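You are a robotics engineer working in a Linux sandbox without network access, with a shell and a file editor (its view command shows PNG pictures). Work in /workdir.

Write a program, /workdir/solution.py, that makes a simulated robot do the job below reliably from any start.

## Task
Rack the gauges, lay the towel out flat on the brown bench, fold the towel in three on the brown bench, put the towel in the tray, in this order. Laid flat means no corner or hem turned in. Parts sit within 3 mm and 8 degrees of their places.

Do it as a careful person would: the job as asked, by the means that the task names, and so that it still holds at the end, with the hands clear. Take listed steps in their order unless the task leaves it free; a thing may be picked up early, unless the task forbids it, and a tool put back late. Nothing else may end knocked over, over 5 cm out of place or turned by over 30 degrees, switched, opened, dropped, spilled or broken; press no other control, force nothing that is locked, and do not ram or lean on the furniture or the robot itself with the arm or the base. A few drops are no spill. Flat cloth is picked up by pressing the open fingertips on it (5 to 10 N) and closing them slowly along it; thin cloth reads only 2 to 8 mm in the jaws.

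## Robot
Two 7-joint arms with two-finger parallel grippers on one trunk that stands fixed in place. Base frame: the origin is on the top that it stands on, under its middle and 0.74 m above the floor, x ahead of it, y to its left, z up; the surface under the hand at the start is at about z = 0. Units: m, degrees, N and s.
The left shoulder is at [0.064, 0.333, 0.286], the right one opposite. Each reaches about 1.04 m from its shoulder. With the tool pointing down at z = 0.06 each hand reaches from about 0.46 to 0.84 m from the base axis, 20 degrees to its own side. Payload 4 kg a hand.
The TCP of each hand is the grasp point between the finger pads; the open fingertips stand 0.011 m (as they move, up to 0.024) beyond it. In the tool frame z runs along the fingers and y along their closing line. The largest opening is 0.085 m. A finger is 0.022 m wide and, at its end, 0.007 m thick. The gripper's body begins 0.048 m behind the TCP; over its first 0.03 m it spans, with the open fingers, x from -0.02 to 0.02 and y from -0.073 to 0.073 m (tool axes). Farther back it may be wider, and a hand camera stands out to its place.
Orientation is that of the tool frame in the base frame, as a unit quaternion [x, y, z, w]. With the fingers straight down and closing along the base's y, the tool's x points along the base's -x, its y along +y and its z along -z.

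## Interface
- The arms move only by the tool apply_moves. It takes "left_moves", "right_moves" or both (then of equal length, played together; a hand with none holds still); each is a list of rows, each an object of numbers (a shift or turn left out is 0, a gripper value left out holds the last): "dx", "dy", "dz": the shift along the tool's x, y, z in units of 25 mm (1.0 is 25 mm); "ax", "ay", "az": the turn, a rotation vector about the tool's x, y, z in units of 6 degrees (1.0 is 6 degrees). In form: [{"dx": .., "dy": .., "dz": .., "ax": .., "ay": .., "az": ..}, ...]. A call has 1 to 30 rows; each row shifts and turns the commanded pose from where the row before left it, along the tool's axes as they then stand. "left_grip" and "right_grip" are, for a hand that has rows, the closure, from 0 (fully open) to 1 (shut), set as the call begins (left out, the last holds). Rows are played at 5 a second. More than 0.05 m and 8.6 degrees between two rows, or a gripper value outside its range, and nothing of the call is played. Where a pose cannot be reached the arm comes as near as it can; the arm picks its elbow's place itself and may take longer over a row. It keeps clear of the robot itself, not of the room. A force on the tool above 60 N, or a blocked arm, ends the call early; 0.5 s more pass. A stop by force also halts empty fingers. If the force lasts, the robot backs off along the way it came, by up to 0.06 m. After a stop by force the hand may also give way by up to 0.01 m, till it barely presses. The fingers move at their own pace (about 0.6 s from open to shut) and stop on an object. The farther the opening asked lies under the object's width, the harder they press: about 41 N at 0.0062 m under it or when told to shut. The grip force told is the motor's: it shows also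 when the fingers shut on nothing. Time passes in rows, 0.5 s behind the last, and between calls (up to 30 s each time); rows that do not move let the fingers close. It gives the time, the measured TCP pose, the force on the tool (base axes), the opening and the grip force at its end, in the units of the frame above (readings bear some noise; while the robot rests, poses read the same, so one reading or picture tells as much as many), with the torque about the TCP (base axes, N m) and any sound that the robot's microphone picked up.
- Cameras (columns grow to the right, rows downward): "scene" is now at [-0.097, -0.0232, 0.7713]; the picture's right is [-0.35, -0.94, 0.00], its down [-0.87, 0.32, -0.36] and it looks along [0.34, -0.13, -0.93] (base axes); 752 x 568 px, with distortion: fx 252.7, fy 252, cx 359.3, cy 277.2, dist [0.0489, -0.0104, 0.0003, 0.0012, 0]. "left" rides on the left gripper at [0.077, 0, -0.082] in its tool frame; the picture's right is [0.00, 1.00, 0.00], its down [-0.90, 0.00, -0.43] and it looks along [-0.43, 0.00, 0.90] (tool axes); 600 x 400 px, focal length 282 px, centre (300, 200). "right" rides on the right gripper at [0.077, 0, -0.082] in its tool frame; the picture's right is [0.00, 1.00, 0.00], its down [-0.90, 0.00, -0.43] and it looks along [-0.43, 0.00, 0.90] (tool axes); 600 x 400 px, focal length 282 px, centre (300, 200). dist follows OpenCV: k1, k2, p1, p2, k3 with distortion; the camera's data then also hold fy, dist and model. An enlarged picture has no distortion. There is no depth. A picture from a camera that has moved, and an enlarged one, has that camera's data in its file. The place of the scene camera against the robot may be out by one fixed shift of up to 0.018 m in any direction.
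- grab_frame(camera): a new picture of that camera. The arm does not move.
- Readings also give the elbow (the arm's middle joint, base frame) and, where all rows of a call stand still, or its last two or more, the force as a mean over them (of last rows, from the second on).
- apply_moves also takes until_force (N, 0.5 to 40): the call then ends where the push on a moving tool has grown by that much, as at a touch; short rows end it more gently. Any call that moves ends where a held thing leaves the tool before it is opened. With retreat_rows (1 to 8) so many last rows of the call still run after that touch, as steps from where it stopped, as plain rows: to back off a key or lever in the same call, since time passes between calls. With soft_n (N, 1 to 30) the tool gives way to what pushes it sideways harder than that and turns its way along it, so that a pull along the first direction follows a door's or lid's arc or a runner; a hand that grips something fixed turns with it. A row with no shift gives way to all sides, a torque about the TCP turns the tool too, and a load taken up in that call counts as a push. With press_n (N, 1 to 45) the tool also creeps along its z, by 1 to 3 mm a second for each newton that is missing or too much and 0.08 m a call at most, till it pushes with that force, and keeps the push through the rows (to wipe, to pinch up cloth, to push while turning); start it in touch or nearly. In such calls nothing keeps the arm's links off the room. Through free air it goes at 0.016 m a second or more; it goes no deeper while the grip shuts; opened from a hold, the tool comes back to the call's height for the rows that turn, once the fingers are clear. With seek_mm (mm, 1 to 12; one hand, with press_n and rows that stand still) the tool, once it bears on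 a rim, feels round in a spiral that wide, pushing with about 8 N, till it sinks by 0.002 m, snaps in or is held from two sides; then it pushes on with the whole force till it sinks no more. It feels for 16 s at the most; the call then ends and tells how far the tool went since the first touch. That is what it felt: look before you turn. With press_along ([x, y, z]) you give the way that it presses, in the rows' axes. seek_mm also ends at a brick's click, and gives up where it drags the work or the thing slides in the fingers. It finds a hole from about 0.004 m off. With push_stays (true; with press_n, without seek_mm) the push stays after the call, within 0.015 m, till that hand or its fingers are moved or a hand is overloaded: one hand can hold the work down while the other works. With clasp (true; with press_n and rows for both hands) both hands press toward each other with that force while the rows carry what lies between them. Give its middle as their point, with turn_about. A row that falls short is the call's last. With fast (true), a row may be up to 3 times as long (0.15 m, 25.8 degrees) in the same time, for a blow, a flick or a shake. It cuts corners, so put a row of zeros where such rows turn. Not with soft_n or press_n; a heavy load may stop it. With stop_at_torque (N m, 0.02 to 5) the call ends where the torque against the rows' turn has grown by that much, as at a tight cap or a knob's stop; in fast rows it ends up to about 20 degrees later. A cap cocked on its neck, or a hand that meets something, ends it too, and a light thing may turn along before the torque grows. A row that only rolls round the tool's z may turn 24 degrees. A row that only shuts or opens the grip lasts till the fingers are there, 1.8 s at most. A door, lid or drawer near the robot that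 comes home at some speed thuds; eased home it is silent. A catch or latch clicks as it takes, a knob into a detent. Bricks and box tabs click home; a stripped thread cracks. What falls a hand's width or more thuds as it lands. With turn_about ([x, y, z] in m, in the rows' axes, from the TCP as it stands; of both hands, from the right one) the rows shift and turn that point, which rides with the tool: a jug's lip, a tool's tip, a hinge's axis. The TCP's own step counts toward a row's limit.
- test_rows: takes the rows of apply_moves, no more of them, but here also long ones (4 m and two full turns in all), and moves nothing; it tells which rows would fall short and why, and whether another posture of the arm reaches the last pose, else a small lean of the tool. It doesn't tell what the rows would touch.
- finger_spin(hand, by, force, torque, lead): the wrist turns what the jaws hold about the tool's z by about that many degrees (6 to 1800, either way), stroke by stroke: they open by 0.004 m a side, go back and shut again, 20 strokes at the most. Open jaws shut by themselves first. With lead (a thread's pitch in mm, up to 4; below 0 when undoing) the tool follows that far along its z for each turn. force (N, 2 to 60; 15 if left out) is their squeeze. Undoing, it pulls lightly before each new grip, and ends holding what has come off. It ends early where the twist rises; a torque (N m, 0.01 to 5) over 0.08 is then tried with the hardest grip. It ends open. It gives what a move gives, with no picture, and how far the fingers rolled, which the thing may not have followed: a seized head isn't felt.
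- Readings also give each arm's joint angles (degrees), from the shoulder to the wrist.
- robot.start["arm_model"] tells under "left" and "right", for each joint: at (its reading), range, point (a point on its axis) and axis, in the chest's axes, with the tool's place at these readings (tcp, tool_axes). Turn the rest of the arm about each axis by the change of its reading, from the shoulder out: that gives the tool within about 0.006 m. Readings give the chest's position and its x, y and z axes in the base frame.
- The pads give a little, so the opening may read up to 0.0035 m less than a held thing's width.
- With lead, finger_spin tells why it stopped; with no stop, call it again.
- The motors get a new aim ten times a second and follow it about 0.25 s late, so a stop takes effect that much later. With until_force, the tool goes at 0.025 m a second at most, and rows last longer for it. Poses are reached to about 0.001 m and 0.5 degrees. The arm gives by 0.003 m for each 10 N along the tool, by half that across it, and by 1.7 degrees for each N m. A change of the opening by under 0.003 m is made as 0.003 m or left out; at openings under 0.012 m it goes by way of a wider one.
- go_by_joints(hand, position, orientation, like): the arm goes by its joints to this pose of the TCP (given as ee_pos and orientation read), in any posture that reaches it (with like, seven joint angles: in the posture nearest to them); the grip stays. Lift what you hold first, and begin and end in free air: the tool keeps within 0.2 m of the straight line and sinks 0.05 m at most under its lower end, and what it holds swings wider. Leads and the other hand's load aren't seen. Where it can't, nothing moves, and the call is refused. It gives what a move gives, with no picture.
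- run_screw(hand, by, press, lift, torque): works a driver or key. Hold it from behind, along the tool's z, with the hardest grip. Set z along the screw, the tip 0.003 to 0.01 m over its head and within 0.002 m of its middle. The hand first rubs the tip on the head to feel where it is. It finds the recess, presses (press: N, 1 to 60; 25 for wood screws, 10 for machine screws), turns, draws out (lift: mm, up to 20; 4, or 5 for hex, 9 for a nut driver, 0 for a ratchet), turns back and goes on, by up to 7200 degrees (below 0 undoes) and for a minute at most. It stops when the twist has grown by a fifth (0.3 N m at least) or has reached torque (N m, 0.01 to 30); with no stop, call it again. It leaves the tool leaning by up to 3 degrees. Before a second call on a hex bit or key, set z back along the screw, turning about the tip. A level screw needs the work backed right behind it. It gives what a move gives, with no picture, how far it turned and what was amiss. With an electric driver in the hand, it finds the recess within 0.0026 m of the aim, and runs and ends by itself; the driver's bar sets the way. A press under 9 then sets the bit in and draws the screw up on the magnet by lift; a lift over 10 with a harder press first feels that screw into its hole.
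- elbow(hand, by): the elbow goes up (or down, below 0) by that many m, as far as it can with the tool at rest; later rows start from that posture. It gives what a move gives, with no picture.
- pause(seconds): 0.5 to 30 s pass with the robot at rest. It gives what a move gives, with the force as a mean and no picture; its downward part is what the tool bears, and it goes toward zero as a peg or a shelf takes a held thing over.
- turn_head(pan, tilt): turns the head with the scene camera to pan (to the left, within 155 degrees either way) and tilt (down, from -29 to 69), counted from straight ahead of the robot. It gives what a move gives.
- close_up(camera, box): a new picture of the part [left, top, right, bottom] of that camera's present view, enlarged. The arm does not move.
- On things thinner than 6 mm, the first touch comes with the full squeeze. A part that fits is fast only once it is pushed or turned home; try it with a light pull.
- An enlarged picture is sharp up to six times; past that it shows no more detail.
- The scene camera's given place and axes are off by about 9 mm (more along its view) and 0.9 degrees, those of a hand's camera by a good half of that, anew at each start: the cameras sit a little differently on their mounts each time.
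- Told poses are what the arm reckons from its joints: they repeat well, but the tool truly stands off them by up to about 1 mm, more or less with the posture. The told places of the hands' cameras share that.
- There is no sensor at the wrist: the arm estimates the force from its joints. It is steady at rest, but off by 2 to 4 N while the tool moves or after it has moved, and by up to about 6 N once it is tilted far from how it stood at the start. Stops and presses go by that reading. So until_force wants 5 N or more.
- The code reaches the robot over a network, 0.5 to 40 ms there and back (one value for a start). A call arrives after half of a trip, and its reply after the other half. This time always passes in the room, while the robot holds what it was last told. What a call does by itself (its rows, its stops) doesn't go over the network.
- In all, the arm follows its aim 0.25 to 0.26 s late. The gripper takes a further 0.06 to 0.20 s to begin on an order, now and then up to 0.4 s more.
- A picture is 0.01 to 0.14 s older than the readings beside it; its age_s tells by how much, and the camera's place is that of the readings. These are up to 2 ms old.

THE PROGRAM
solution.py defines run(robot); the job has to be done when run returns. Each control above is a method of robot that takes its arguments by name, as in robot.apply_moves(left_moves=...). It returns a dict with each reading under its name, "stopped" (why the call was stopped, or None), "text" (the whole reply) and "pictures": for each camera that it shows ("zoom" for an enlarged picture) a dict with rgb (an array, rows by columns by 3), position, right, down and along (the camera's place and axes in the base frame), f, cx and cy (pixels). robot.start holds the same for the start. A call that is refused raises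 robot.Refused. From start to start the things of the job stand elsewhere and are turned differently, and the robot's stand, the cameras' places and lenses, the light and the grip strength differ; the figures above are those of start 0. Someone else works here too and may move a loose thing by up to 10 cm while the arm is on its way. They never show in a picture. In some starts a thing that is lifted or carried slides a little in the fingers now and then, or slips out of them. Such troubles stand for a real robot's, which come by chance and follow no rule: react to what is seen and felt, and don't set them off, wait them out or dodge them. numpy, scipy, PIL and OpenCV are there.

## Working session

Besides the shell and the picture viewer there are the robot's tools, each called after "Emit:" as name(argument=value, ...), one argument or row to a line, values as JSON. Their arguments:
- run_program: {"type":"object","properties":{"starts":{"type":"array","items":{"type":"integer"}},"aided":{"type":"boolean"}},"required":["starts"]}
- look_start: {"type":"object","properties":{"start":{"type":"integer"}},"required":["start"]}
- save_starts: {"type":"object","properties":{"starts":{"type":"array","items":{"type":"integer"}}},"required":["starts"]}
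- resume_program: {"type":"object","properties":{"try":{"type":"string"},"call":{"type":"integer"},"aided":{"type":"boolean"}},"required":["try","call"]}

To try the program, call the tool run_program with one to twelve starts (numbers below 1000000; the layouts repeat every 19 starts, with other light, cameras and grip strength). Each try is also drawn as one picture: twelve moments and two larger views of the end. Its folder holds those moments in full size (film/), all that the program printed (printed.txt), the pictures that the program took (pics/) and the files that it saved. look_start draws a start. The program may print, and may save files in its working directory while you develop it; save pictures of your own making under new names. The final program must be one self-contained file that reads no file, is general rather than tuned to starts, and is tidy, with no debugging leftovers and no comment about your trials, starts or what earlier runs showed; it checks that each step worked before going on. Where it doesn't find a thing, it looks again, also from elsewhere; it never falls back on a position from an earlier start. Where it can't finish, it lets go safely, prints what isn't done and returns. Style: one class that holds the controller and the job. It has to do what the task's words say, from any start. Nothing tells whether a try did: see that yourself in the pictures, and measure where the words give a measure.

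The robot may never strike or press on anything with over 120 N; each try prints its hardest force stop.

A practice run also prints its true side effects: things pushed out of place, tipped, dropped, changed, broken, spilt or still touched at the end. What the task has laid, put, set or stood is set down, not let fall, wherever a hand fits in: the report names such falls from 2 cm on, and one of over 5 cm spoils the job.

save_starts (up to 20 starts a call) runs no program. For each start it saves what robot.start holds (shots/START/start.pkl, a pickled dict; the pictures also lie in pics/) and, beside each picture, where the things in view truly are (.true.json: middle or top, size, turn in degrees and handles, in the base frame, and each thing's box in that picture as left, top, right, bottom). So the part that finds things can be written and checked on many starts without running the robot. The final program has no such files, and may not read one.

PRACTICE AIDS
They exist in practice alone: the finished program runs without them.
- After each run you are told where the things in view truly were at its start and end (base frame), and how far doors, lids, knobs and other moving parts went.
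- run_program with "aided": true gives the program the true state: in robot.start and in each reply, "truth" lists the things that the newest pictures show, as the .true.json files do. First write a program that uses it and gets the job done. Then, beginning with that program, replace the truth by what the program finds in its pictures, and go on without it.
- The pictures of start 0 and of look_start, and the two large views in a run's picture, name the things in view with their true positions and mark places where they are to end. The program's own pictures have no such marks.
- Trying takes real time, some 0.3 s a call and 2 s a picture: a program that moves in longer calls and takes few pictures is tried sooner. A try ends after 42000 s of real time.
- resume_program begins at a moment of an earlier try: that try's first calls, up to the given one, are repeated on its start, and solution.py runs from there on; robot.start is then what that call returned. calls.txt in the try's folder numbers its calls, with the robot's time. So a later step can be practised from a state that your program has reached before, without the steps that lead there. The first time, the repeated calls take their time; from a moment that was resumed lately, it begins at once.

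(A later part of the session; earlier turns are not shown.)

```bash
cd /workdir && cat src/80_towel.py; cat solution.py; cat tw.sh lg.sh
```

```text
    # ------------------------------------------------------------------ moving the tray

    def find_tray(self):
        """Look where the tray is now."""
        if self.tray:
            views = [self.view_from_above(self.tray.centre)]
            self.tray = self.find_level(views, "blue", TRAY_SIZE, TRAY_HEIGHT, self.tray_outline())
            self.note("tray at", self.tray)
        if not self.tray:
            self.survey()
        self.require(self.tray, "the tray isn't in sight")

    def plan_sliding(self, offset):
        """The cost, the hand and its best pose on the tray's rim for sliding the tray by an offset."""
        rim = self.laid(self.rectangle(TRAY_SIZE - 0.003, TRAY_HEIGHT + 0.005, 0.05, 6), np.array([[*self.tray.centre, self.tray.angle]]))[0]
        points = rim.mean(1)[:, None, None]
        headings = self.bearing(rim[:, 1] - rim[:, 0])[:, None, None] + np.array([[0], [np.pi]])
        tilts = np.array([0, -15, 15, -30, 30]) * DEG
        rotations = self.attitude(headings, tilts)
        positions = points + 0.012 * (-UP - rotations[..., 2])
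        way = self.unit(self.bearing(offset))
        arms = points[..., :2] - self.tray.centre
        base = tilts ** 2 + 12 * np.abs(arms @ [way[1], -way[0]]) - 2 * arms @ way
        options = []
        for hand in HANDS:
            cost = base + sum(self.grip_cost(hand, self.tray, positions + self.at(share * offset, 0.0), rotations, 0.04)
                              for share in (0, 0.5, 1))
            best = np.unravel_index(cost.argmin(), cost.shape)
            options.append((cost[best], hand, (positions[best], rotations[best])))
        return min(options, key=lambda option: option[0])

    def slide_tray(self, goal):
        """Slide the tray by its rim until its centre is at goal. Tells whether it is."""
        for _ in range(4):
            offset, expected = goal - self.tray.centre, self.tray
            if np.linalg.norm(offset) < 0.015:
                return True
            cost, hand, (position, rotation) = self.plan_sliding(offset)
            self.note("slide", hand, offset, round(cost, 1), position)
            self.rest([OTHER[hand]])
            if cost < 50 and self.rise([hand]) and self.travel({hand: (self.hover(position), rotation)}, 0.04):
                fit, _ = self.fit_outline([self.picture(hand)], lambda trials: self.laid(self.tray_outline(), trials),
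                                          [*expected.centre, expected.angle], [0.004, 0.004, 0.015], 0.003)
                self.note("tray", fit[:2] - expected.centre, _)
                self.follow({hand: [(position + 0.035 * UP, rotation)]})
                if self.follow({hand: [(position, rotation)]}, until_force=8):
                    self.hold([hand], opening=0.0)
                    self.note("rim", self.width(hand), self.force(hand))
                    if 0.001 < self.width(hand) < 0.008:
                        self.shift([hand], self.at(offset, 0.001), step=0.02)
                    self.note("slid", self.width(hand), self.force(hand))
                    self.hold([hand], opening=0.04)
            self.tray = Record(**{**vars(expected), "centre": (expected.centre + goal) / 2})
            self.find_tray()
        return np.linalg.norm(goal - self.tray.centre) < 0.03

    def make_room(self):
        """Find where the towel can be laid and folded; if the tray leaves no room for that, slide it aside."""
        self.homes = self.find_homes()
        if self.homes and self.homes[0].cost < 4.5:
            return
        self.find_tray()
        tray, options = self.tray, []
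        for offset in np.array(list(product(np.arange(-0.06, 0.1, 0.03), np.arange(-0.25, 0.26, 0.05)))):
            self.tray = None
            way = tray.centre + np.outer(np.linspace(0.2, 1, 5), offset)
            if self.box_fits(way, np.full(len(way), tray.angle), TRAY_SIZE).min() > 0.008:
                self.tray = Record(**{**vars(tray), "centre": way[-1]})
                options += [(box.cost + 4 * np.linalg.norm(offset), offset) for box in self.places_for(TOWEL_SIZE + [0.06, 0.0])[:1]]
        self.tray = tray
        for _, offset in sorted(options, key=lambda option: option[0]):
            if self.plan_sliding(offset)[0] < 20:
                self.tray_home = tray.centre
                self.slide_tray(tray.centre + offset)
                self.homes = self.find_homes()
                break
        self.require(self.homes, "there is no room to lay the towel flat")

    # ------------------------------------------------------------------ handling the towel

    def holds_cloth(self, hand):
        return 0.0012 < self.width(hand) < 0.035

    def fingertips(self, hand):
        return self.aim[hand][0] + TIP * self.aim[hand][1][:, 2]

    def follow_plans(self, plans, first, last=None, **options):
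        """Move the hands through some keys of their plans, after bringing up an elbow that has sunk sideways."""
        for hand in plans:
            if np.linalg.norm(self.placed(hand, self.posture(hand, *self.pose(hand)))[2] - self.state[hand + "_elbow"]) > 0.08:
                self.call("elbow", hand=hand, by=0.15)
                self.note("raised", hand, self.state[hand + "_joint angles"])
        return self.follow({hand: list(zip(*plan.poses))[first:last] for hand, plan in plans.items()}, **options)

    def let_go(self, hands, opening=PINCH + 0.008):
        """Open the fingers and lift them clear."""
        self.hold(hands, 2, opening=opening)
        self.shift(hands, 0.04 * UP, step=0.02)
        self.rise(hands)

    def sight_pinch(self, hand, plan, shape):
        """Correct a plan by a look at the towel's outline under the hand. Tells whether it still lies as it did."""
        view, point = self.picture(hand), plan.grip.points[0]
        now = self.towel_shape([view], point, 0.17)
        distances = np.linalg.norm(shape.outline - point[:2], axis=1)
        old = shape.outline[(distances < distances.min() + 0.04) & shape.seen]
        old = old[self.sample(view, self.morph(view.free, cv2.MORPH_ERODE, 12).astype(np.uint8), self.at(old, 0.003)) > 0]
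        if not now or len(old) < 20:
            return bool(now)
        offset = np.zeros(2)
        for _ in range(25):
            gaps = now.outline - (old + offset)[:, None]
            gaps = gaps[np.arange(len(old)), np.linalg.norm(gaps, axis=-1).argmin(1)]
            offset += gaps.mean(0)
        misfit = np.linalg.norm(gaps, axis=1).mean()
        self.note("sight", hand, offset, round(misfit, 4), len(old))
        if misfit < 0.002:
            plan.poses[0][:, :2] += np.outer(np.linspace(1, 0, len(plan.poses[0])), offset)
        return misfit < 0.006 and np.linalg.norm(offset) < 0.02

    def pinch(self, plans, shape, opening=PINCH):
        """Pinch the towel where the hands' plans begin. Tells whether all hands hold it."""
        hands = list(plans)
        self.rise(HANDS)
        goals = {hand: self.rest_pose(hand) for hand in HANDS}
        goals.update({hand: (self.hover(plan.poses[0][0]), plan.poses[1][0]) for hand, plan in plans.items()})
        if not (self.travel(goals, opening) or self.rest(HANDS) and self.travel(goals, opening)):
            return False
        if not all(self.sight_pinch(hand, plan, shape) for hand, plan in plans.items()):
            return False
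        self.follow({hand: [(plan.poses[0][0] + 0.03 * UP, plan.poses[1][0])] for hand, plan in plans.items()}, step=0.04)
        for hand, plan in plans.items():
            self.follow({hand: [(plan.poses[0][0] - 0.012 * UP, plan.poses[1][0])]}, until_force=5)
        self.note("touch", [(self.pose(hand)[0] - plan.poses[0][0], self.force(hand)) for hand, plan in plans.items()])
        self.hold(hands, 4, opening=0.0, press_n=7)
        self.shift(hands, 0.012 * UP, step=0.012, opening=0.0)
        self.note("pinched", [(self.width(hand), self.state[hand + "_grasp_force"]) for hand in hands])
        if all(map(self.holds_cloth, hands)):
            return True
        self.shift(hands, -0.009 * UP)
        self.let_go(hands)
        return False

    def stretch(self, hands):
        """Draw two hands apart until the towel is taut between them. Gives the distance of their fingertips."""
        first, second = map(self.fingertips, hands)
        span = np.linalg.norm(second - first)
        ways = dict(zip(hands, np.outer((-1, 1), (second - first) / span)))
        self.follow({hand: [(self.aim[hand][0] + way * (0.5 - span) / 2, self.aim[hand][1])] for hand, way in ways.items()},
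                    step=0.0048, until_force=8)
        self.note("taut", [self.force(hand) for hand in hands], self.state["stopped"])
        self.follow({hand: [(self.aim[hand][0] - 0.004 * way, self.aim[hand][1])] for hand, way in ways.items()})
        return np.linalg.norm(self.fingertips(hands[1]) - self.fingertips(hands[0]))

    def present_holds(self, hands):
        points = [self.fingertips(hand) for hand in hands]
        for hand, point, other in zip(hands, points, points[::-1]):
            closing = self.bearing(self.aim[hand][1][:, 1])
            angle = self.bearing(other - point) if len(hands) == 2 else closing
            yield Record(point=point, angle=angle, turns={closing - angle: 0}, held=True)

    def put_down(self, hands):
        """Lower what these hands hold of the towel to the bench, where they are, and let go."""
        holding = [hand for hand in hands if self.holds_cloth(hand)]
        if holding and (height := min(self.fingertips(hand)[2] for hand in holding)) > 0.04:
            self.shift(holding, min(0, 0.1 - height) * UP)
            self.shift(holding, (0.02 - min(height, 0.1)) * UP, until_force=8)
        self.last_holds = np.array([self.fingertips(hand)[:2] for hand in hands])
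        self.let_go(hands)

    def lay_down(self, laying, first):
        """Lay the held towel down as planned, drawing it out behind the hands, and let go."""
        plans, hands = laying.plans, list(laying.plans)
        if len(hands) == 2:
            span = np.linalg.norm(self.fingertips(hands[1]) - self.fingertips(hands[0]))
            apart = np.diff([plan.poses[0] + TIP * plan.poses[1][..., 2] for plan in plans.values()], axis=0)[0] * [1, 1, 0]
            for plan, side in zip(plans.values(), (1, -1)):
                plan.poses[0][:] += side * apart * (1 - span / np.linalg.norm(apart, axis=1, keepdims=True)) / 2
        self.heap = self.corners(laying.box)
        for keys in ((first, 6), (6, None)):
            self.follow_plans(plans, *keys, step=0.035)
            holding = [hand for hand in hands if self.holds_cloth(hand)]
            self.note("laid", [(self.width(hand), self.force(hand)) for hand in hands], [self.aim[hand][0] for hand in hands])
            if len(holding) < len(hands):
                break
        if len(holding) == 1 < len(hands) and self.fingertips(holding[0])[2] > 0.1:
            self.rest([OTHER[holding[0]]], OPENING)
            if laying := self.plan_laying(list(self.present_holds(holding)), 0.0, holding):
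                return self.lay_down(laying, 2)
        self.put_down(hands)

    def hem_hold(self, tip, angle, side, inset=INSET):
        """A hold by the end of a hem, which runs from there at this angle with the cloth to one side (1 is left)."""
        slant = side * 22 * DEG
        turns = {np.pi / 2: 0, np.pi / 2 + slant: 0.5, np.pi / 2 - slant: 1.5, 0.0: 2.5}
        point = tip + INSET * self.unit(angle) + inset * self.unit(angle + side * np.pi / 2)
        return Record(point=self.at(point, 0.002), angle=angle, held=False,
                      turns={turn + flip: cost for turn, cost in turns.items() for flip in (0, np.pi)})

    def corner_hold(self, corner, hem):
        return self.hem_hold(corner.tip, corner.hems[hem], 1 - 2 * hem, self.inset)

    def spreading_choices(self, shape):
        """Ways to lift the towel for spreading it, the most promising first: by an edge, two corners, one or any point."""
        choices, corners = [], self.find_corners(shape)
        for points in self.straight_edges(shape):
            doubt, span = self.judge_edge(shape, points)
            usable = points[self.free_space(points + INSET * self.unit(self.bearing(points[-1] - points[0]) + np.pi / 2)) > 0.016]
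            if len(usable) < 180:
                continue
            doubt, points, holds = doubt + 0.015 * (len(points) - len(usable)), usable, []
            for line, side in ((points, 1), (points[::-1], -1)):
                angle = self.bearing(line[70] - line[15])
                tip = line[15] + self.unit(angle) * ((line[0] - line[15]) @ self.unit(angle))
                tip = next((corner.tip for corner in corners if np.linalg.norm(corner.tip - tip) < 0.012), tip)
                holds.append(self.hem_hold(tip, angle, side, self.inset))
            choices.append(Record(doubt=doubt, span=span, holds=holds, taut=True))
        for pair in combinations(corners, 2):
            distance, heading = np.linalg.norm(pair[1].tip - pair[0].tip), self.bearing(pair[1].tip - pair[0].tip)
            errors = np.abs(self.wrap(np.array([pair[0].hems, pair[1].hems + np.pi]) - heading))
            span = min([known for known in SPANS if known > distance - 0.015], default=SPANS[-1])
            doubt = 2.4 + 0.4 * (errors.min(1) ** 2).sum() - 0.6 * np.log(pair[0].score * pair[1].score)
            choices.append(Record(doubt=doubt + 9 * (distance < 0.15), span=span, taut=False,
                                  holds=list(map(self.corner_hold, pair, errors.argmin(1)))))
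        for corner in corners:
            hold = self.corner_hold(corner, 0)
            hold.angle += np.pi / 4
            hold.turns = dict.fromkeys((np.arange(4) + 0.5) * np.pi / 2, 0)
            choices.append(Record(doubt=4.3 - np.log(corner.score), span=0.0, holds=[hold], taut=True))
        inner = shape.cells[np.linalg.norm(shape.cells[:, None] - shape.outline[::5], axis=-1).min(1) > 0.015]
        for point in self.random.permutation(inner)[:8]:
            hold = Record(point=self.at(point, 0.002), angle=self.bearing(shape.box.centre - point), held=False,
                          turns=dict.fromkeys(np.arange(8) * np.pi / 4, 0))
            choices.append(Record(doubt=9 - 10 * np.linalg.norm(point - shape.box.centre), span=0.0, holds=[hold], taut=True))
        for choice in choices:
            points = np.array([hold.point for hold in choice.holds])
            again = np.linalg.norm(points[:, None, :2] - self.last_holds, axis=-1).min(1).max() < 0.05
            choice.doubt += 2 * again + 0.5 * self.random.random() + 20 * (self.outside(self.bench, points).max() > -0.014)
        return sorted([choice for choice in choices if choice.doubt < 20], key=lambda choice: choice.doubt)

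    def spread_towel(self, shape):
        """Lift the towel by the best holds that the hands can take, and lay it down drawn out."""
        best, limit = None, np.inf
        for choice in self.spreading_choices(shape):
            if choice.doubt < limit - 0.5:
                self.note("choice", round(choice.doubt, 1), choice.span, choice.taut, [hold.point[:2] for hold in choice.holds])
                laying = self.plan_laying(choice.holds, choice.span)
                if laying and choice.doubt + 0.2 * laying.cost < limit:
                    best, limit = (choice, laying), choice.doubt + 0.2 * laying.cost
        self.require(best, "no hand can take the towel where it lies")
        choice, laying = best
        self.note("chosen", round(choice.doubt, 1), choice.span, choice.taut, [(hand, round(plan.turn / DEG)) for hand, plan in laying.plans.items()])
        self.last_holds = np.array([hold.point[:2] for hold in choice.holds])
        if not self.pinch(laying.plans, shape):
            return
        hands = list(laying.plans)
        if choice.taut:
            return self.lay_down(laying, 1)
        self.follow_plans(laying.plans, 1, 5, step=0.04)
        span = self.stretch(hands) + 2 * INSET
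        self.note("span", span)
        if abs(span - choice.span) > 0.04 and (other := self.plan_laying(list(self.present_holds(hands)), span, hands)):
            return self.lay_down(other, 2)
        self.lay_down(laying, 5)

    def lay_flat(self, shape):
        """Spread the towel until it lies flat where it can be folded. Gives its outline."""
        for _ in range(self.rounds):
            if self.is_flat(shape) and self.plan_folds(self.extent(shape, shape.box.angle)) < 50:
                return shape
            self.spread_towel(shape)
            shape = self.find_towel()
        self.require(self.is_flat(shape), "the towel doesn't come to lie flat")
        return shape

    def fold_end(self, shape, angle, reach):
        """Fold the towel's back end, as seen along this angle, forward by a share of its length. Gives its new outline."""
        for _ in range(3):
            box = self.extent(shape, angle)
            cost, plans = self.plan_grips(self.fold_grips(box, reach * box.size[0] - 0.008))
            self.note("fold", box.size, round(cost, 1), plans and [(hand, round(plan.turn / DEG)) for hand, plan in plans.items()])
            pinched = plans and self.pinch(plans, shape)
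            if pinched:
                self.follow_plans(plans, 1, step=0.025)
                self.note("carried", [self.width(hand) for hand in plans])
                self.let_go(list(plans))
            shape, area = self.find_towel(0.008), shape.area
            if pinched or not plans or abs(shape.area / area - 1) > 0.04:
                break
        return shape

    def is_folded(self, shape, angle, thirds):
        """Whether the outline is a tidy rectangle, so many thirds of the towel long at this angle."""
        box = self.extent(shape, angle)
        self.note("folded?", thirds, box.size, box.skew, box.gap, round(shape.area / box.size.prod(), 3))
        return (np.abs(box.size - TOWEL_SIZE * [thirds / 3, 1]) < [0.028, 0.03]).all() and box.skew < 0.04 and box.gap < 0.03

    def fold_towel(self, shape):
        """Fold the flat towel in three, one end over the other.

        Gives the new outline and the direction in which the upper end points, or None for that if it went wrong."""
        angle = self.extent(shape, shape.box.angle).angle
        if self.unit(angle) @ (self.tray.centre - shape.box.centre) * self.order > 0:
            angle += np.pi
        shape = self.fold_end(shape, angle, 2 / 3)
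        if not self.is_folded(shape, angle, 2):
            return shape, None
        shape = self.fold_end(shape, angle + np.pi, 1)
        return shape, angle + np.pi if self.is_folded(shape, angle, 1) else None

    def stowing_grip(self, box, angle):
        """The grip that takes the folded towel by the middle of its box's front side and lays it in the tray at an angle."""
        front, hang = box.size[0] / 2 - self.bite, box.size[0] - self.bite
        start = box.centre + front * self.unit(box.angle)
        end = self.tray.centre + (front - 0.012) * self.unit(angle)
        back, height = np.array([[hang + 0.01, hang + 0.08], [hang + 0.01, hang + 0.01], [hang / 2, 0.55 * hang], [0, 0.014]]).T
        points = np.r_[self.at([start, start - 0.3 * hang * self.unit(box.angle)], [0.002, hang + 0.08]),
                       self.at(end - np.outer(back, self.unit(angle)), height)]
        angles = box.angle + self.wrap(angle - box.angle) * np.array([0, 0, 1, 1, 1, 1])
        return Record(points=points, angles=angles, turns={0.0: 0, np.pi: 0}, held=False)

    def stow_towel(self, shape, angle):
        """Carry the folded towel into the tray, holding it where all three layers end."""
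        self.find_tray()
        box = self.extent(shape, angle + self.by_end * np.pi / 2)
        cost, plans = min((self.plan_grips([self.stowing_grip(box, self.tray.angle + turn + self.by_end * np.pi / 2)])
                           for turn in (np.pi / 2, -np.pi / 2)), key=lambda option: option[0])
        self.note("stow", round(cost, 1), plans and [(hand, round(plan.turn / DEG)) for hand, plan in plans.items()])
        self.require(plans, "no hand can take the folded towel to the tray")
        if self.pinch(plans, shape, 0.07):
            self.follow_plans(plans, 1, 2, step=0.025)
            self.picture("scene")
            self.follow_plans(plans, 2, step=0.025)
            self.note("carried", [self.width(hand) for hand in plans])
            self.heap = self.corners(self.tray)
            self.let_go(list(plans), 0.06)
        return self.find_towel(0.012)
import sys; sys.path.insert(0,'/workdir')
from dev import *
import traceback
def run(robot):
    j=Dev(robot); n=int(os.getcwd().split('start')[-1])
    j.inset=(0.02,0.028)[n%2]; j.by_end=n//2%3==2; j.log('variant',j.inset,j.by_end)
    try:
        j.get_ready(); j.log('ready',j.room,j.rest_swing)
        try: j.rack_gauges(); j.log('gauges done')
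        except RuntimeError as e: j.log('GAUGES FAILED',e)
        j.make_room(); j.log('homes',[(h.centre,round(h.angle/DEG),round(h.cost,1)) for h in j.homes[:2]])
        shape=j.lay_flat(j.find_towel()); j.log('FLAT')
        shape,angle=j.fold_towel(shape); j.log('FOLDED',angle)
        if angle is not None:
            shape=j.stow_towel(shape,angle); j.log('STOWED',j.outside(j.tray,shape.outline).max())
        j.log('done')
    except Exception: j.log(traceback.format_exc()); print('FAILED')
#!/bin/bash
# compact towel-phase digest
python3 - "$@" <<'PY'
import sys,re,os
for s in sys.argv[1:]:
    out=[]; on=False
    for l in open('runs/%s/log.txt'%s.replace('/','_start')):
        m=re.match(r'\[(\d+)s w(\d+) c(\d+) v(\d+)\] (.*)',l)
        if not m:
            if 'Error' in l: out.append(l.strip()[:70])
            continue
        t=re.sub(r'np.float64|array|namespace|[()\[\],\x27]','',m[5]).split(); k=t[0]
        f=lambda x,n=0:('%.*f'%(n,1000*float(x)))
        if k=='variant': out.append('/'.join(t[1:]))
        if k in('gauges','GAUGES'): out.append('G%s@%s'%('ok' if k=='gauges' else 'FAIL',m[1])); on=True
        if k=='!!': out.append('!'+' '.join(t[1:4] if t[1]!='refused' else ['ref']+t[-4:])[:45])
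        if not on: continue
        if k=='towel': out.append('\n  c%s v%s a%s'%(m[3],m[4],t[-2][:4]))
        if k=='TRUE': out.append('T'+t[1])
        if k=='chosen': out.append('%s:%s%s %s'%(t[1],t[2][:4],'e' if t[3]=='True' else 'p',''.join(x[0] if x.isalpha() else x for x in t[4:])))
        if k=='pinched': out.append('P'+'/'.join(f(x) for x in t[1::2]))
        if k=='span': out.append('sp'+f(t[1]))
        if k=='laid' and float(t[1])<0.0012 or k=='laid' and len(t)>12 and float(t[5])<0.0012: out.append('LOST')
        if k=='carried': out.append('car'+'/'.join(f(x) for x in t[1:]))
        if k=='sight' and (float(t[4])>0.006 or abs(float(t[2]))+abs(float(t[3]))>0.02): out.append('sight?'+'/'.join(f(x) for x in t[2:5]))
        if k=='flat?': out.append('flat?'+'/'.join(f(x) for x in t[1:]))
        if k=='folded?': out.append('fold%s?'%t[1]+'/'.join(f(x) for x in t[2:]))
        if k in('FLAT','FOLDED','STOWED','raised','fold','stow'): out.append(k if k!='STOWED' else k+f(t[1]))
    print('==',s,*out)
PY
#!/bin/bash
# lg.sh run/start [grep -v pattern]
cat /workdir/runs/${1/\//_start}/log.txt | grep -v "${2:-ready}" | sed -e 's/namespace//g; s/np.float..//g; s/array//g; s/stopped in row . (.* hand): the force on the tool changed.*/TOUCH/; s/axis=(\[0., 0., 1.\]), //; s/\(\.[0-9][0-9][0-9]\)[0-9]*/\1/g; s/  */ /g; s/ w[0-9]* / /; s/; the commanded pose.*//' | cut -c1-${W:-170}
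```

```bash
cd /workdir && cat src/60_towel_sight.py; cat dev.py; cat t_seq.py t_pick.py
```

```text
    # ------------------------------------------------------------------ seeing the towel

    def towel_shape(self, views, centre, reach=0.45, z=0.003):
        """The towel's outline (anticlockwise, a point each millimetre) as the views show it on a level, or None."""
        for view in views:
            yellow, value = self.colour(view, "yellow"), view.hsv[..., 2]
            nearby = cv2.GaussianBlur(yellow * value, (0, 0), 12) / (cv2.GaussianBlur(yellow, (0, 0), 12) + 1e-4)
            view.colours["stripe"] = self.colour(view, "steel") * (value > 0.88 * nearby)
        grid = self.grid_around(centre, reach, 0.001)
        places = self.cells(np.ones(grid.shape), grid).reshape(*grid.shape, 2)
        off_rack = self.outside(self.rack, places) > 0.015
        yellow = self.mosaic(views, "yellow", z, grid)
        between = self.morph(yellow > 0.5, cv2.MORPH_CLOSE, 16)
        white = self.mosaic(views, "stripe", z, grid) * (between | (self.outside(self.bench, places) < -0.004) & off_rack)
        cloth = np.maximum(yellow, self.mosaic(views, "pale", z, grid) * off_rack) + white
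        near = cv2.distanceTransform(np.uint8(~self.morph(yellow > 0.6, cv2.MORPH_OPEN, 3)), cv2.DIST_L2, 3) < 22
        parts = self.patches(self.morph(self.morph((cloth > 0.55) & near, cv2.MORPH_CLOSE, 2), cv2.MORPH_OPEN, 1), 1000)
        if not parts:
            return None
        rim = max(cv2.findContours(np.uint8(parts[0].T), cv2.RETR_EXTERNAL, cv2.CHAIN_APPROX_NONE)[0], key=len)[::-1, 0]
        smooth = ndimage.gaussian_filter1d(rim.astype(float), 1.2, axis=0, mode="wrap")
        lengths = np.cumsum(np.linalg.norm(smooth - np.roll(smooth, 1, 0), axis=1))
        line = np.array([np.interp(np.arange(lengths[-1]), lengths, column, period=lengths[-1]) for column in smooth.T]).T
        outline = grid.origin + line * grid.cell
        inward = self.unit(self.bearing(np.roll(line, -3, 0) - np.roll(line, 3, 0)) + np.pi / 2)
        seen = np.max([self.sample(view, view.free, self.at(outline - 0.005 * inward, z)) for view in views], 0)
        return Record(outline=outline, inward=inward, seen=seen > 0, box=self.box_around(outline), grid=grid, white=white,
                      area=cv2.contourArea(np.float32(outline)), cells=places[::10, ::10][parts[0][::10, ::10]])

    @staticmethod
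    def on_stripe(shape, points):
        return ndimage.map_coordinates(shape.white, np.moveaxis((points - shape.grid.origin) / shape.grid.cell, -1, 0), order=1) > 0.45

    def find_corners(self, shape):
        """The towel's own corners in its outline, the surest first, each with the directions of its two hems.

        They are sharp right angles, and a white stripe meets the long hem at a known distance from them."""
        line, white = shape.outline, self.on_stripe(shape, shape.outline + 0.005 * shape.inward)
        ends = [(np.roll(line, -side * 7, 0), np.roll(line, -side * 32, 0)) for side in (1, -1)]
        hems = np.array([self.bearing(far - near) for near, far in ends])
        angle = (hems[1] - hems[0]) % (2 * np.pi)
        offsets = np.array([((near - line) * self.unit(hem + np.pi / 2)).sum(1) for (near, _), hem in zip(ends, hems)])
        scores = np.exp(-((angle - np.pi / 2) / (28 * DEG)) ** 2 - (offsets ** 2).sum(0) / 0.004 ** 2)
        corners = []
        for index in np.flatnonzero((scores == ndimage.maximum_filter1d(scores, 61, mode="wrap")) & (scores > 0.15)):
            sides = (index + np.outer((1, -1), np.arange(120))) % len(line)
            stripes = 0.001 * np.c_[white[sides], [True, True]].argmax(1)
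            marked = np.abs(stripes[:, None] - STRIPES).min(1) < 0.009
            trust = 0.1 if stripes.min() < STRIPES[0] - 0.025 else 1.0 if marked.any() else 0.45
            if shape.seen[sides[:, :25]].all():
                tip = line[index] + np.linalg.solve(self.unit(hems[:, index] + np.pi / 2), offsets[:, index])
                corners.append(Record(tip=tip, hems=hems[:, index], score=scores[index] * trust,
                                      long=marked.argmax() if marked.sum() == 1 else None))
        return sorted(corners, key=lambda corner: -corner.score)

    def straight_edges(self, shape):
        """The long straight stretches of an outline, each as its points."""
        line = shape.outline
        bends = np.sort([np.linalg.norm(line - bend, axis=1).argmin() for bend in cv2.approxPolyDP(np.float32(line), 0.002, True)])
        spans = []
        for first, last in permutations(bends, 2):
            points = line[np.arange(first, first + (last - first) % len(line) + 1) % len(line)]
            chord = points[-1] - points[0]
            offsets = (points - points[0]) @ self.unit(self.bearing(chord) + np.pi / 2)
            length = np.linalg.norm(chord)
            if length > 0.2 and np.abs(offsets).max() < 0.005 + 0.02 * length and np.abs(offsets[[20, -21]]).max() < 0.007:
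                spans.append((first, points))
        return [points for first, points in spans
                if not any(other is not points and (first - start) % len(line) + len(points) <= len(other) for start, other in spans)]

    def judge_edge(self, shape, points):
        """How doubtful it is that a straight edge is a whole hem, and that hem's length.

        The stripes meet a long hem squarely and run alongside a short one."""
        length, angle = np.linalg.norm(points[-1] - points[0]), self.bearing(points[-1] - points[0])
        slants, depths = np.arange(-45, 46, 3) * DEG, np.array([0.007, 0.03, 0.055])
        across = self.unit(angle + np.pi / 2 + slants) / np.cos(slants)[:, None]
        crossing = self.on_stripe(shape, points[:, None, None] + depths[:, None, None] * across).all(1).sum(0)
        slant = np.average(slants, weights=crossing ** 4) if crossing.max() > 6 else np.pi
        depths = STRIPES[0] + np.arange(0, 0.04, 0.004)
        alongside = self.on_stripe(shape, points[40:-40, None] + depths[:, None] * self.unit(angle + np.pi / 2)).mean(0).max()
        missing = np.abs(1 - length / TOWEL_SIZE)
        return min((min(3.0, (slant / (9 * DEG)) ** 2) + 8 * missing[0], TOWEL_SIZE[0]),
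                   (0.3 + 5 * (1 - alongside) + 12 * missing[1] + 5 * (crossing.max() > 6), TOWEL_SIZE[1]))

    def extent(self, shape, angle):
        """The box whose sides fit an outline best, with its length near this angle, and how far its corners are from that."""
        angle = shape.box.angle + np.round((angle - shape.box.angle) / (np.pi / 2)) * np.pi / 2
        sides = np.round((self.bearing(shape.inward) - angle) / (np.pi / 2)) % 4
        local = (shape.outline - shape.box.centre) @ self.turn(2, angle)[:2, :2]
        lines = []
        for side in range(4):
            points = local[sides == side]
            slope, offset = np.polyfit(points[:, 1 - side % 2], points[:, side % 2], 1)
            lines.append([1, -slope, offset] if side % 2 == 0 else [-slope, 1, offset])
        pairs = np.array([[lines[a], lines[b]] for a, b in ((2, 1), (2, 3), (0, 3), (0, 1))])
        corners = shape.box.centre + np.linalg.solve(pairs[..., :2], pairs[..., 2:])[..., 0] @ self.turn(2, angle)[:2, :2].T
        length, width = corners[[0, 1]] - corners[[3, 2]], corners[[1, 2]] - corners[[0, 3]]
        return Record(centre=corners.mean(0), angle=self.bearing(length.sum(0)), tips=corners,
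                      size=np.linalg.norm([length.mean(0), width.mean(0)], axis=1),
                      skew=np.linalg.norm(length[0] - length[1]),
                      gap=np.linalg.norm(shape.outline - corners[:, None], axis=-1).min(1).max())

    def view_from_above(self, target, rank=0):
        """A picture of a place by the hand that is best placed for it (rank 0) or by the other."""
        hand = sorted(HANDS, key=lambda hand: abs(np.linalg.norm(target - self.shoulder[hand][:2]) - 0.4))[rank]
        self.rise(HANDS)
        self.rest([OTHER[hand]]) or self.rest(HANDS)
        self.travel({hand: self.viewpoint(hand, target, 0.5)}, OPENING)
        return self.picture(hand)

    def find_towel(self, z=0.003):
        """The towel's outline, looking again from elsewhere while it is out of sight or partly hidden."""
        views, shape = [], None
        for attempt in range(5):
            if attempt > 1 and not shape or not len(self.heap):
                self.survey()
                self.require(len(self.heap), "the towel isn't in sight")
            target = self.heap.mean(0)
            if shape:
                target = (target + shape.outline[~shape.seen].mean(0)) / 2
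            views = views * bool(shape) + [self.view_from_above(target, attempt // 2 % 2 if shape else attempt % 2)]
            if shape := self.towel_shape(views, self.heap.mean(0), z=z):
                self.heap = shape.cells
                if (~shape.seen).sum() < 10:
                    break
        self.require(shape, "the towel isn't in sight")
        self.note("towel", shape.box.centre, round(shape.box.angle / DEG), shape.box.size, round(shape.area / TOWEL_SIZE.prod(), 3), len(views))
        return shape

    def is_flat(self, shape):
        """Whether the outline has the towel's full size and all four of its corners."""
        if shape.area < 0.95 * TOWEL_SIZE.prod():
            return False
        box = self.extent(shape, shape.box.angle)
        self.note("flat?", box.size, box.skew, box.gap, self.free_space(shape.outline).min())
        return (box.gap < 0.012 and box.skew < 0.025 and (box.size > TOWEL_SIZE - 0.013).all()
                and self.free_space(shape.outline).min() > -0.005)
import sys,os,time,pickle,copy
sys.path.insert(0,'/workdir')
from job import *
import job
np.set_printoptions(precision=4,suppress=True,linewidth=200)
class Dev(Job):
    verbose=False
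    def __init__(s,robot):
        s.T0=time.time(); s.k=0; s.ncall=0
        super().__init__(robot)
    def log(s,*a):
        print('[%.0fs w%.0f c%d v%d]'%(s.state['time_s'],time.time()-s.T0,s.ncall,s.k),*a,flush=True,file=open('log.txt','a') if s.save else sys.stdout)
    def note(s,*a):
        s.log(*a)
        t=s.thing('towel') if a[0] in('towel',) else None
        if t: s.log('   TRUE',t.get('lies_open'),t.get('top_z'),t.get('own_corners'))
    def call(s,control,**k):
        try: r=super().call(control,**k)
        except s.robot.Refused as e:
            g=(np.array(k['position']),Rotation.from_quat(k['orientation']).as_matrix()) if 'position' in k else None
            s.log('!! refused',control,str(e)[:40],g and (k['hand'],g[0],round(s.clearance(k['hand'],*g),3),round(s.clearance(k['hand'],*s.aim[k['hand']]),3),sys._getframe(3).f_code.co_name,sys._getframe(4).f_code.co_name)); raise
        s.ncall+=1
        if s.room is not None:
            for h in HANDS:
                o=s.outside(s.room,np.array(s.state[h+'_elbow']))+0.055
                if o>0.0 and control=='apply_moves': s.log('!! elbow near wall',h,round(o,3),s.state[h+'_elbow'])
        if control=='go_by_joints' and r['stopped']: s.log('!! joints',r['stopped'])
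        for h in HANDS:
            if h+'_moves' in k:
                e=np.linalg.norm(s.placed(h,s.posture(h,*s.pose(h)))[2]-s.state[h+'_elbow'])
                if e>0.1: s.log('elbow off',h,round(e,3),s.state[h+'_joint angles'])
        if control=='apply_moves':
            txt=[l for l in r['text'].split('\n') if 'reach' in l or 'sound' in l or 'heard' in l]
            if txt or (r['stopped'] and 'as was asked' not in r['stopped']): s.log('!!',r['stopped'],txt)
        return r
    def develop(s,camera,raw):
        v=super().develop(camera,raw)
        s.k+=1
        if s.save:
            st={k:x for k,x in s.state.items() if k!='pictures'}
            r=dict(raw); r['rgb']=cv2.imencode('.png',raw['rgb'])[1]
            pickle.dump(dict(camera=camera,raw=r,state=st,who=sys._getframe(2).f_code.co_name+'/'+sys._getframe(3).f_code.co_name,
                mem=s.memory()),open('v%03d.pkl'%s.k,'wb'))
        return v
    save=True
    def memory(s): return {k:x for k,x in s.__dict__.items() if k not in('robot','state','random','T0','k')}
    def thing(s,name):
        for t in s.state.get('truth') or []:
            if t['name'].startswith(name): return t
class Fake:
    Refused=KeyError
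    def __init__(s,start): s.start=start
def offline(f,cls=None):
    d=pickle.load(open(f,'rb')); d['raw']['rgb']=cv2.imdecode(d['raw']['rgb'],1)
    st=pickle.load(open('/workdir/shots/0/start.pkl','rb'))
    j=(cls or Dev)(Fake(st)); j.save=False; j.__dict__.update(d['mem']); j.state=d['state']; j.save=False
    j.__dict__.pop('racked',0); j.layings=dict(j.layings); j.free_air=[p[:2] for p in j.__dict__.get('visited',j.free_air)]; j.focal={h:281.5 for h in HANDS}; j.__dict__.setdefault('misses',[]); j.room=j.room or j.bench; j.last_holds=j.__dict__.get('last_holds')
    if '/007_' in f: j.mount={h:m+[0,-0.0005,0,-0.0128,0,0] for h,m in j.mount.items()}
    return j,d
def loadview(j,f):
    d=pickle.load(open(f,'rb')); d['raw']['rgb']=cv2.imdecode(d['raw']['rgb'],1)
    j.state=d['state']; return j.develop(d['camera'],d['raw'])
# t_seq.py size cols run/start[:v,v..] ...   top views at each 'towel' note, with true corners
from t_corner import *
import re,ast
def notes(run):
    L=open(f'runs/{run.replace("/","_start")}/log.txt').read().split('\n'); out=[]
    for i,l in enumerate(L):
        m=re.match(r'\[\d+s w\d+ c(\d+) v(\d+)\] towel .* (\d+)$',l)
        if m:
            tr=re.search(r'TRUE (\S+) \S+ (\[\[.*)',L[i+1])
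            out.append((int(m[2]),int(m[3]),tr and (tr[1],np.array(ast.literal_eval(tr[2])))))
    return out
def load(run,v,n):
    fs=[f'runs/{run.replace("/","_start")}/v{k:03d}.pkl' for k in range(v-n+1,v+1)]
    j,d=offline(fs[-1]); return j,[loadview(j,f) for f in fs]
if __name__=='__main__':
    size,cols=int(sys.argv[1]),int(sys.argv[2]); ims=[]
    for a in sys.argv[3:]:
        run,*sel=a.split(':'); N=notes(run)
        N=[x for x in N if str(x[0]) in sel[0].split(',')] if sel else N[1:]
        for v,n,tr in N:
            j,vs=load(run,v,n); c=j.heap.mean(0); R=0.29
            im=draw(j,vs,c,size=size,reach=R,txt=f'{run[4:]} v{v}'); sh=j.towel_shape(vs,c); c=sh.box.centre if sh else c
            if tr:
                for k,p in enumerate(tr[1]):
                    q=tuple(np.int32(size-1-(p[:2]-c+R)[::-1]/(2*R/size))); cv2.circle(im,q,4,(0,255,0),1); cv2.putText(im,'ABCD'[k],(q[0]+4,q[1]-3),0,.5,(0,255,0),2)
            ims.append(im)
    grid(ims,cols)
from t_view import *
ims=[]
for a in sys.argv[2:]:
    r,ks=a.split(':')
    for k in ks.split(','):
        d=pickle.load(open(glob.glob(f'/workdir/runs/{r.replace("/","_start")}')[0]+'/v%03d.pkl'%int(k),'rb')); im=cv2.resize(cv2.imdecode(d['raw']['rgb'],1),(600,400),interpolation=cv2.INTER_AREA)
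        cv2.putText(im,r+':'+k+' '+d['camera']+' '+d['who'],(5,22),0,0.7,(255,0,255),2); ims.append(im)
c=int(sys.argv[1]); sheet(ims,c,min(600,1500//c),'/workdir/v/sheet.png')
```

```bash
cd /workdir && ./tw.sh 011/57 011/58 011/59 011/60 011/61 011/62 011/64 011/65 011/67 011/69 011/72 011/73
```

```text
== 011/57 0.028/False Gok@172 
  c137 v40 a0.31 T0.31 5.0:0.28p r90l270 P4/8 sp274 raised 
  c164 v44 a0.83 T0.83 0.8:0.44e r270l270 P6/4 
  c190 v48 a0.96 T0.99 flat?433/274/13/10/56 FLAT fold P4/6 car4/6 
  c217 v52 a0.66 T0.69 fold2?295/275/6/5/1000 fold P4/6 car4/6 
  c239 v55 a0.35 T0.38 fold1?157/280/9/5/1007 FOLDED stow P11 car10 
  c261 v59 a0.24 T0.25 STOWED-8
== 011/58 0.02/True Gok@199 
  c127 v37 a0.32 T0.33 3.3:0.28p r180l292 
  c136 v38 a0.32 T0.33 4.8:0.28p r248l90 P7/12 !stopped in row sp348 
  c164 v42 a0.45 T0.45 4.6:0.28p r248l90 P7/4 sp253 raised 
  c191 v46 a0.45 T0.46 3.9:0.28p r248l180 P4/7 sp260 raised 
  c221 v50 a0.96 T0.98 flat?434/275/14/7/27 FLAT fold P4/5 car4/5 
  c243 v53 a0.65 T0.68 fold2?293/277/11/3/1000 fold P4/3 car4/3 
  c264 v56 a0.37 T0.39 fold1?165/280/9/5/1000 FOLDED stow P8 car8 
  c285 v60 a0.31 T0.33 STOWED-18
== 011/59 0.028/True Gok@217 
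  c142 v42 a0.32 T0.32 4.8:0.0e l315 P4 
  c161 v44 a0.44 T0.45 3.9:0.52p r270l90 P7/4 sp522 
  c188 v48 a0.61 T0.62 0.6:0.28e r248l180 P4/4 
  c214 v52 a0.86 T0.87 1.1:0.44e r270l68 P4/4 !None "left hand !None "left hand !None "left hand !stopped in row 
  c252 v59 a0.33 T0.32 1.0:0.44e l0r180 P0/9 
  c284 v66 a0.34 T0.34 2.9:0.44e l0r180 P5/9 
  c304 v69 a0.60 T0.6 raise RuntimeError(reason) RuntimeError: the towel doesn't come to lie flat
== 011/60 0.02/False Gok@213 
  c126 v37 a0.40 T0.4 4.7:0.44p l68r90 P3/5 sp489 
  c153 v41 a0.54 T0.56 3.3:0.44p l68r270 P8/3 sp423 
  c178 v45 a0.73 T0.75 1.0:0.28e r90l0 P4/4 
  c198 v48 a0.89 T0.89 0.2:0.44e l68r90 P7/4 
  c220 v52 a0.97 T0.98 flat?433/278/9/8/0 FLAT fold P8/6 car8/6 
  c243 v56 a0.65 T0.67 fold2?289/278/14/4/999 fold P4/4 car4/4 
  c264 v59 a0.36 T0.37 fold1?158/282/7/6/1000 FOLDED stow !stopped in row P11 car10 
  c283 v63 a0.22 T0.23 STOWED1
== 011/61 0.028/False !joints stopped left !ref -0.027 0.093 travel take_gauge Gok@326 
  c196 v56 a0.29 T0.29 5.2:0.0e l315 P4 
  c216 v58 a0.47 T0.47 3.3:0.52p r270l90 P4/6 sp532 
  c247 v62 a0.57 T0.59 2.2:0.28e r248l180 P6/4 
  c271 v66 a0.86 T0.87 1.4:0.44e r270l90 P4/6 
  c294 v69 a0.87 T0.88 0.9:0.28e r0l248 P4/6 !None left hand !None left hand 
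  c320 v72 a0.29 T0.31 5.7:0.28e r248l90 P7/0 
  c345 v75 a0.29 T0.3 raise RuntimeError(reason) RuntimeError: the towel doesn't come to lie flat
== 011/62 0.02/False !joints stopped left !stopped in row Gok@250 
  c143 v45 a0.32 T0.31 4.3:0.28p r0l90 P7/5 !stopped in row sp363 raised raised !None left hand 
  c172 v49 a0.28 T0.3 3.2:0.44p l0r112 sight?16/-16/4 
  c183 v51 a0.30 T0.3 4.6:0.44p l90r292 !ref 0.003 0.093 travel pinch !ref 0.003 0.093 travel pinch 
  c190 v52 a0.30 T0.3 4.2:0.44p l0r112 sight?16/-15/3 
  c200 v54 a0.30 T0.3 4.6:0.44p l90r292 !ref 0.005 0.093 travel pinch !ref 0.005 0.093 travel pinch 
  c207 v55 a0.30 T0.3 4.2:0.44p l0r292 sight?17/-15/3 
  c215 v57 a0.30 T0.3 raise RuntimeError(reason) RuntimeError: the towel doesn't come to lie flat
== 011/64 0.02/True Gok@172 
  c139 v40 a0.29 T0.29 3.4:0.28p r90l270 P4/7 sp282 raised 
  c164 v43 a0.86 T0.86 0.4:0.44e r270l270 P6/6 
  c190 v47 a0.96 T0.97 flat?428/277/10/12/32 FLAT fold P4/6 car4/6 
  c217 v51 a0.66 T0.67 fold2?292/279/7/4/1000 fold P5/4 car5/4 
  c238 v54 a0.36 T0.37 fold1?157/284/12/6/999 FOLDED stow P10 car9 
  c260 v58 a0.29 T0.3 STOWED-11
== 011/65 0.028/True Gok@213 
  c138 v39 a0.33 T0.33 4.9:0.0e r135 P4 
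  c157 v41 a0.47 T0.47 4.3:0.52p r270l270 P8/4 sp488 
  c188 v45 a0.60 T0.61 1.0:0.28e r180l292 P4/4 
  c210 v48 a0.85 T0.85 0.7:0.28e r0l292 P4/7 
  c234 v52 a0.86 T0.88 1.0:0.28e r180l292 P5/4 
  c258 v55 a0.95 T0.95 flat?424/278/35/7/19 0.9:0.28e r0l292 P5/4 
  c282 v59 a0.87 T0.87 raise RuntimeError(reason) RuntimeError: the towel doesn't come to lie flat
== 011/67 0.028/False !ref -0.029 0.093 travel put_gauge !ref -0.029 0.093 travel put_gauge !ref -0.029 0.093 travel put_gauge !ref -0.029 0.093 travel put_gauge !joints stopped left !stopped in row !ref -0.036 0.093 travel take_gauge GFAIL@973 
  c368 v130 a0.31 T0.31 4.2:0.28p l90r270 P4/11 sp397 !stopped in row 
  c394 v134 a0.75 T0.72 1.6:0.44e r90l270 P4/6 
  c414 v137 a0.96 T0.97 flat?427/280/47/15/27 0.1:0.44e r90l270 P5/4 
  c438 v141 a0.85 T0.87 0.2:0.44e r270l270 P4/6 
  c462 v145 a0.85 T0.87 0.3:0.44e r90l270 !stopped in row P6/0 
  c485 v149 a0.97 T0.99 flat?437/274/11/5/28 FLAT fold P4/4 car4/4 
  c504 v152 a0.67 T0.68 fold2?298/279/3/3/1000 fold P6/6 car6/6 
  c523 v155 a0.37 T0.37 fold1?160/284/14/5/1006 FOLDED stow P8 car8 
  c542 v159 a0.35 T0.36 STOWED103
== 011/69 0.028/False !ref 0.054 0.038 travel put_gauge Gok@207 
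  c133 v37 a0.27 T0.28 4.8:0.0e l315 P4 
  c150 v39 a0.43 T0.44 3.4:0.52p r270l90 P7/4 sp532 
  c181 v43 a0.58 T0.6 3.7:0.44e r270l270 P4/3 
  c206 v47 a0.54 T0.57 2.8:0.28e r248l180 P5/7 
  c232 v51 a0.86 T0.88 1.1:0.44e r270l68 P6/4 !None "left hand !None "left hand !None "left hand !stopped in row 
  c272 v58 a0.33 T0.35 5.4:0.0e l45 P6 
  c293 v61 a0.66 T0.68 raise RuntimeError(reason) RuntimeError: the towel doesn't come to lie flat
== 011/72 0.02/False Gok@208 
  c128 v38 a0.32 T0.32 5.0:0.0e l225 P12 
  c145 v40 a0.52 T0.52 4.6:0.44p r270l90 P13/9 sp487 
  c173 v44 a0.42 T0.43 3.5:0.44p r270l90 P8/5 sp429 
  c201 v48 a0.83 T0.84 2.2:0.44e r270l90 P7/5 
  c227 v52 a0.87 T0.88 3.5:0.52p r270l90 P5/6 sp532 
  c255 v56 a0.59 T0.6 4.2:0.44p r270l90 P5/5 sp418 
  c282 v59 a0.42 T0.42 raise RuntimeError(reason) RuntimeError: the towel doesn't come to lie flat
== 011/73 0.028/False Gok@235 
  c133 v42 a0.29 T0.29 4.6:0.28p l292r90 P8/8 sp246 
  c156 v45 a0.75 T0.75 0.6:0.28e r90l270 P4/4 
  c180 v49 a0.97 T0.98 flat?429/281/29/12/34 0.4:0.44e r90l90 P6/4 
  c200 v52 a0.85 T0.86 0.4:0.44e r90l270 P4/4 
  c222 v56 a0.98 T0.99 flat?439/278/7/6/43 FLAT fold P6/4 car6/4 
  c246 v60 a0.66 T0.69 fold2?294/280/5/3/1000 fold P5/6 car4/6 
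  c265 v63 a0.36 T0.36 fold1?158/286/3/4/1000 FOLDED stow P9 car9 
  c284 v67 a0.24 T0.24 STOWED5
```

```bash
cd /workdir && python3 t_seq.py 300 5 011/59:48,52 011/61:62,66,69 011/65:45,48,52,55,59 011/67:137,141,145,149 011/73:52 011/64:43,47 011/60:48 011/72:48,52
```

```text
(no output)
```

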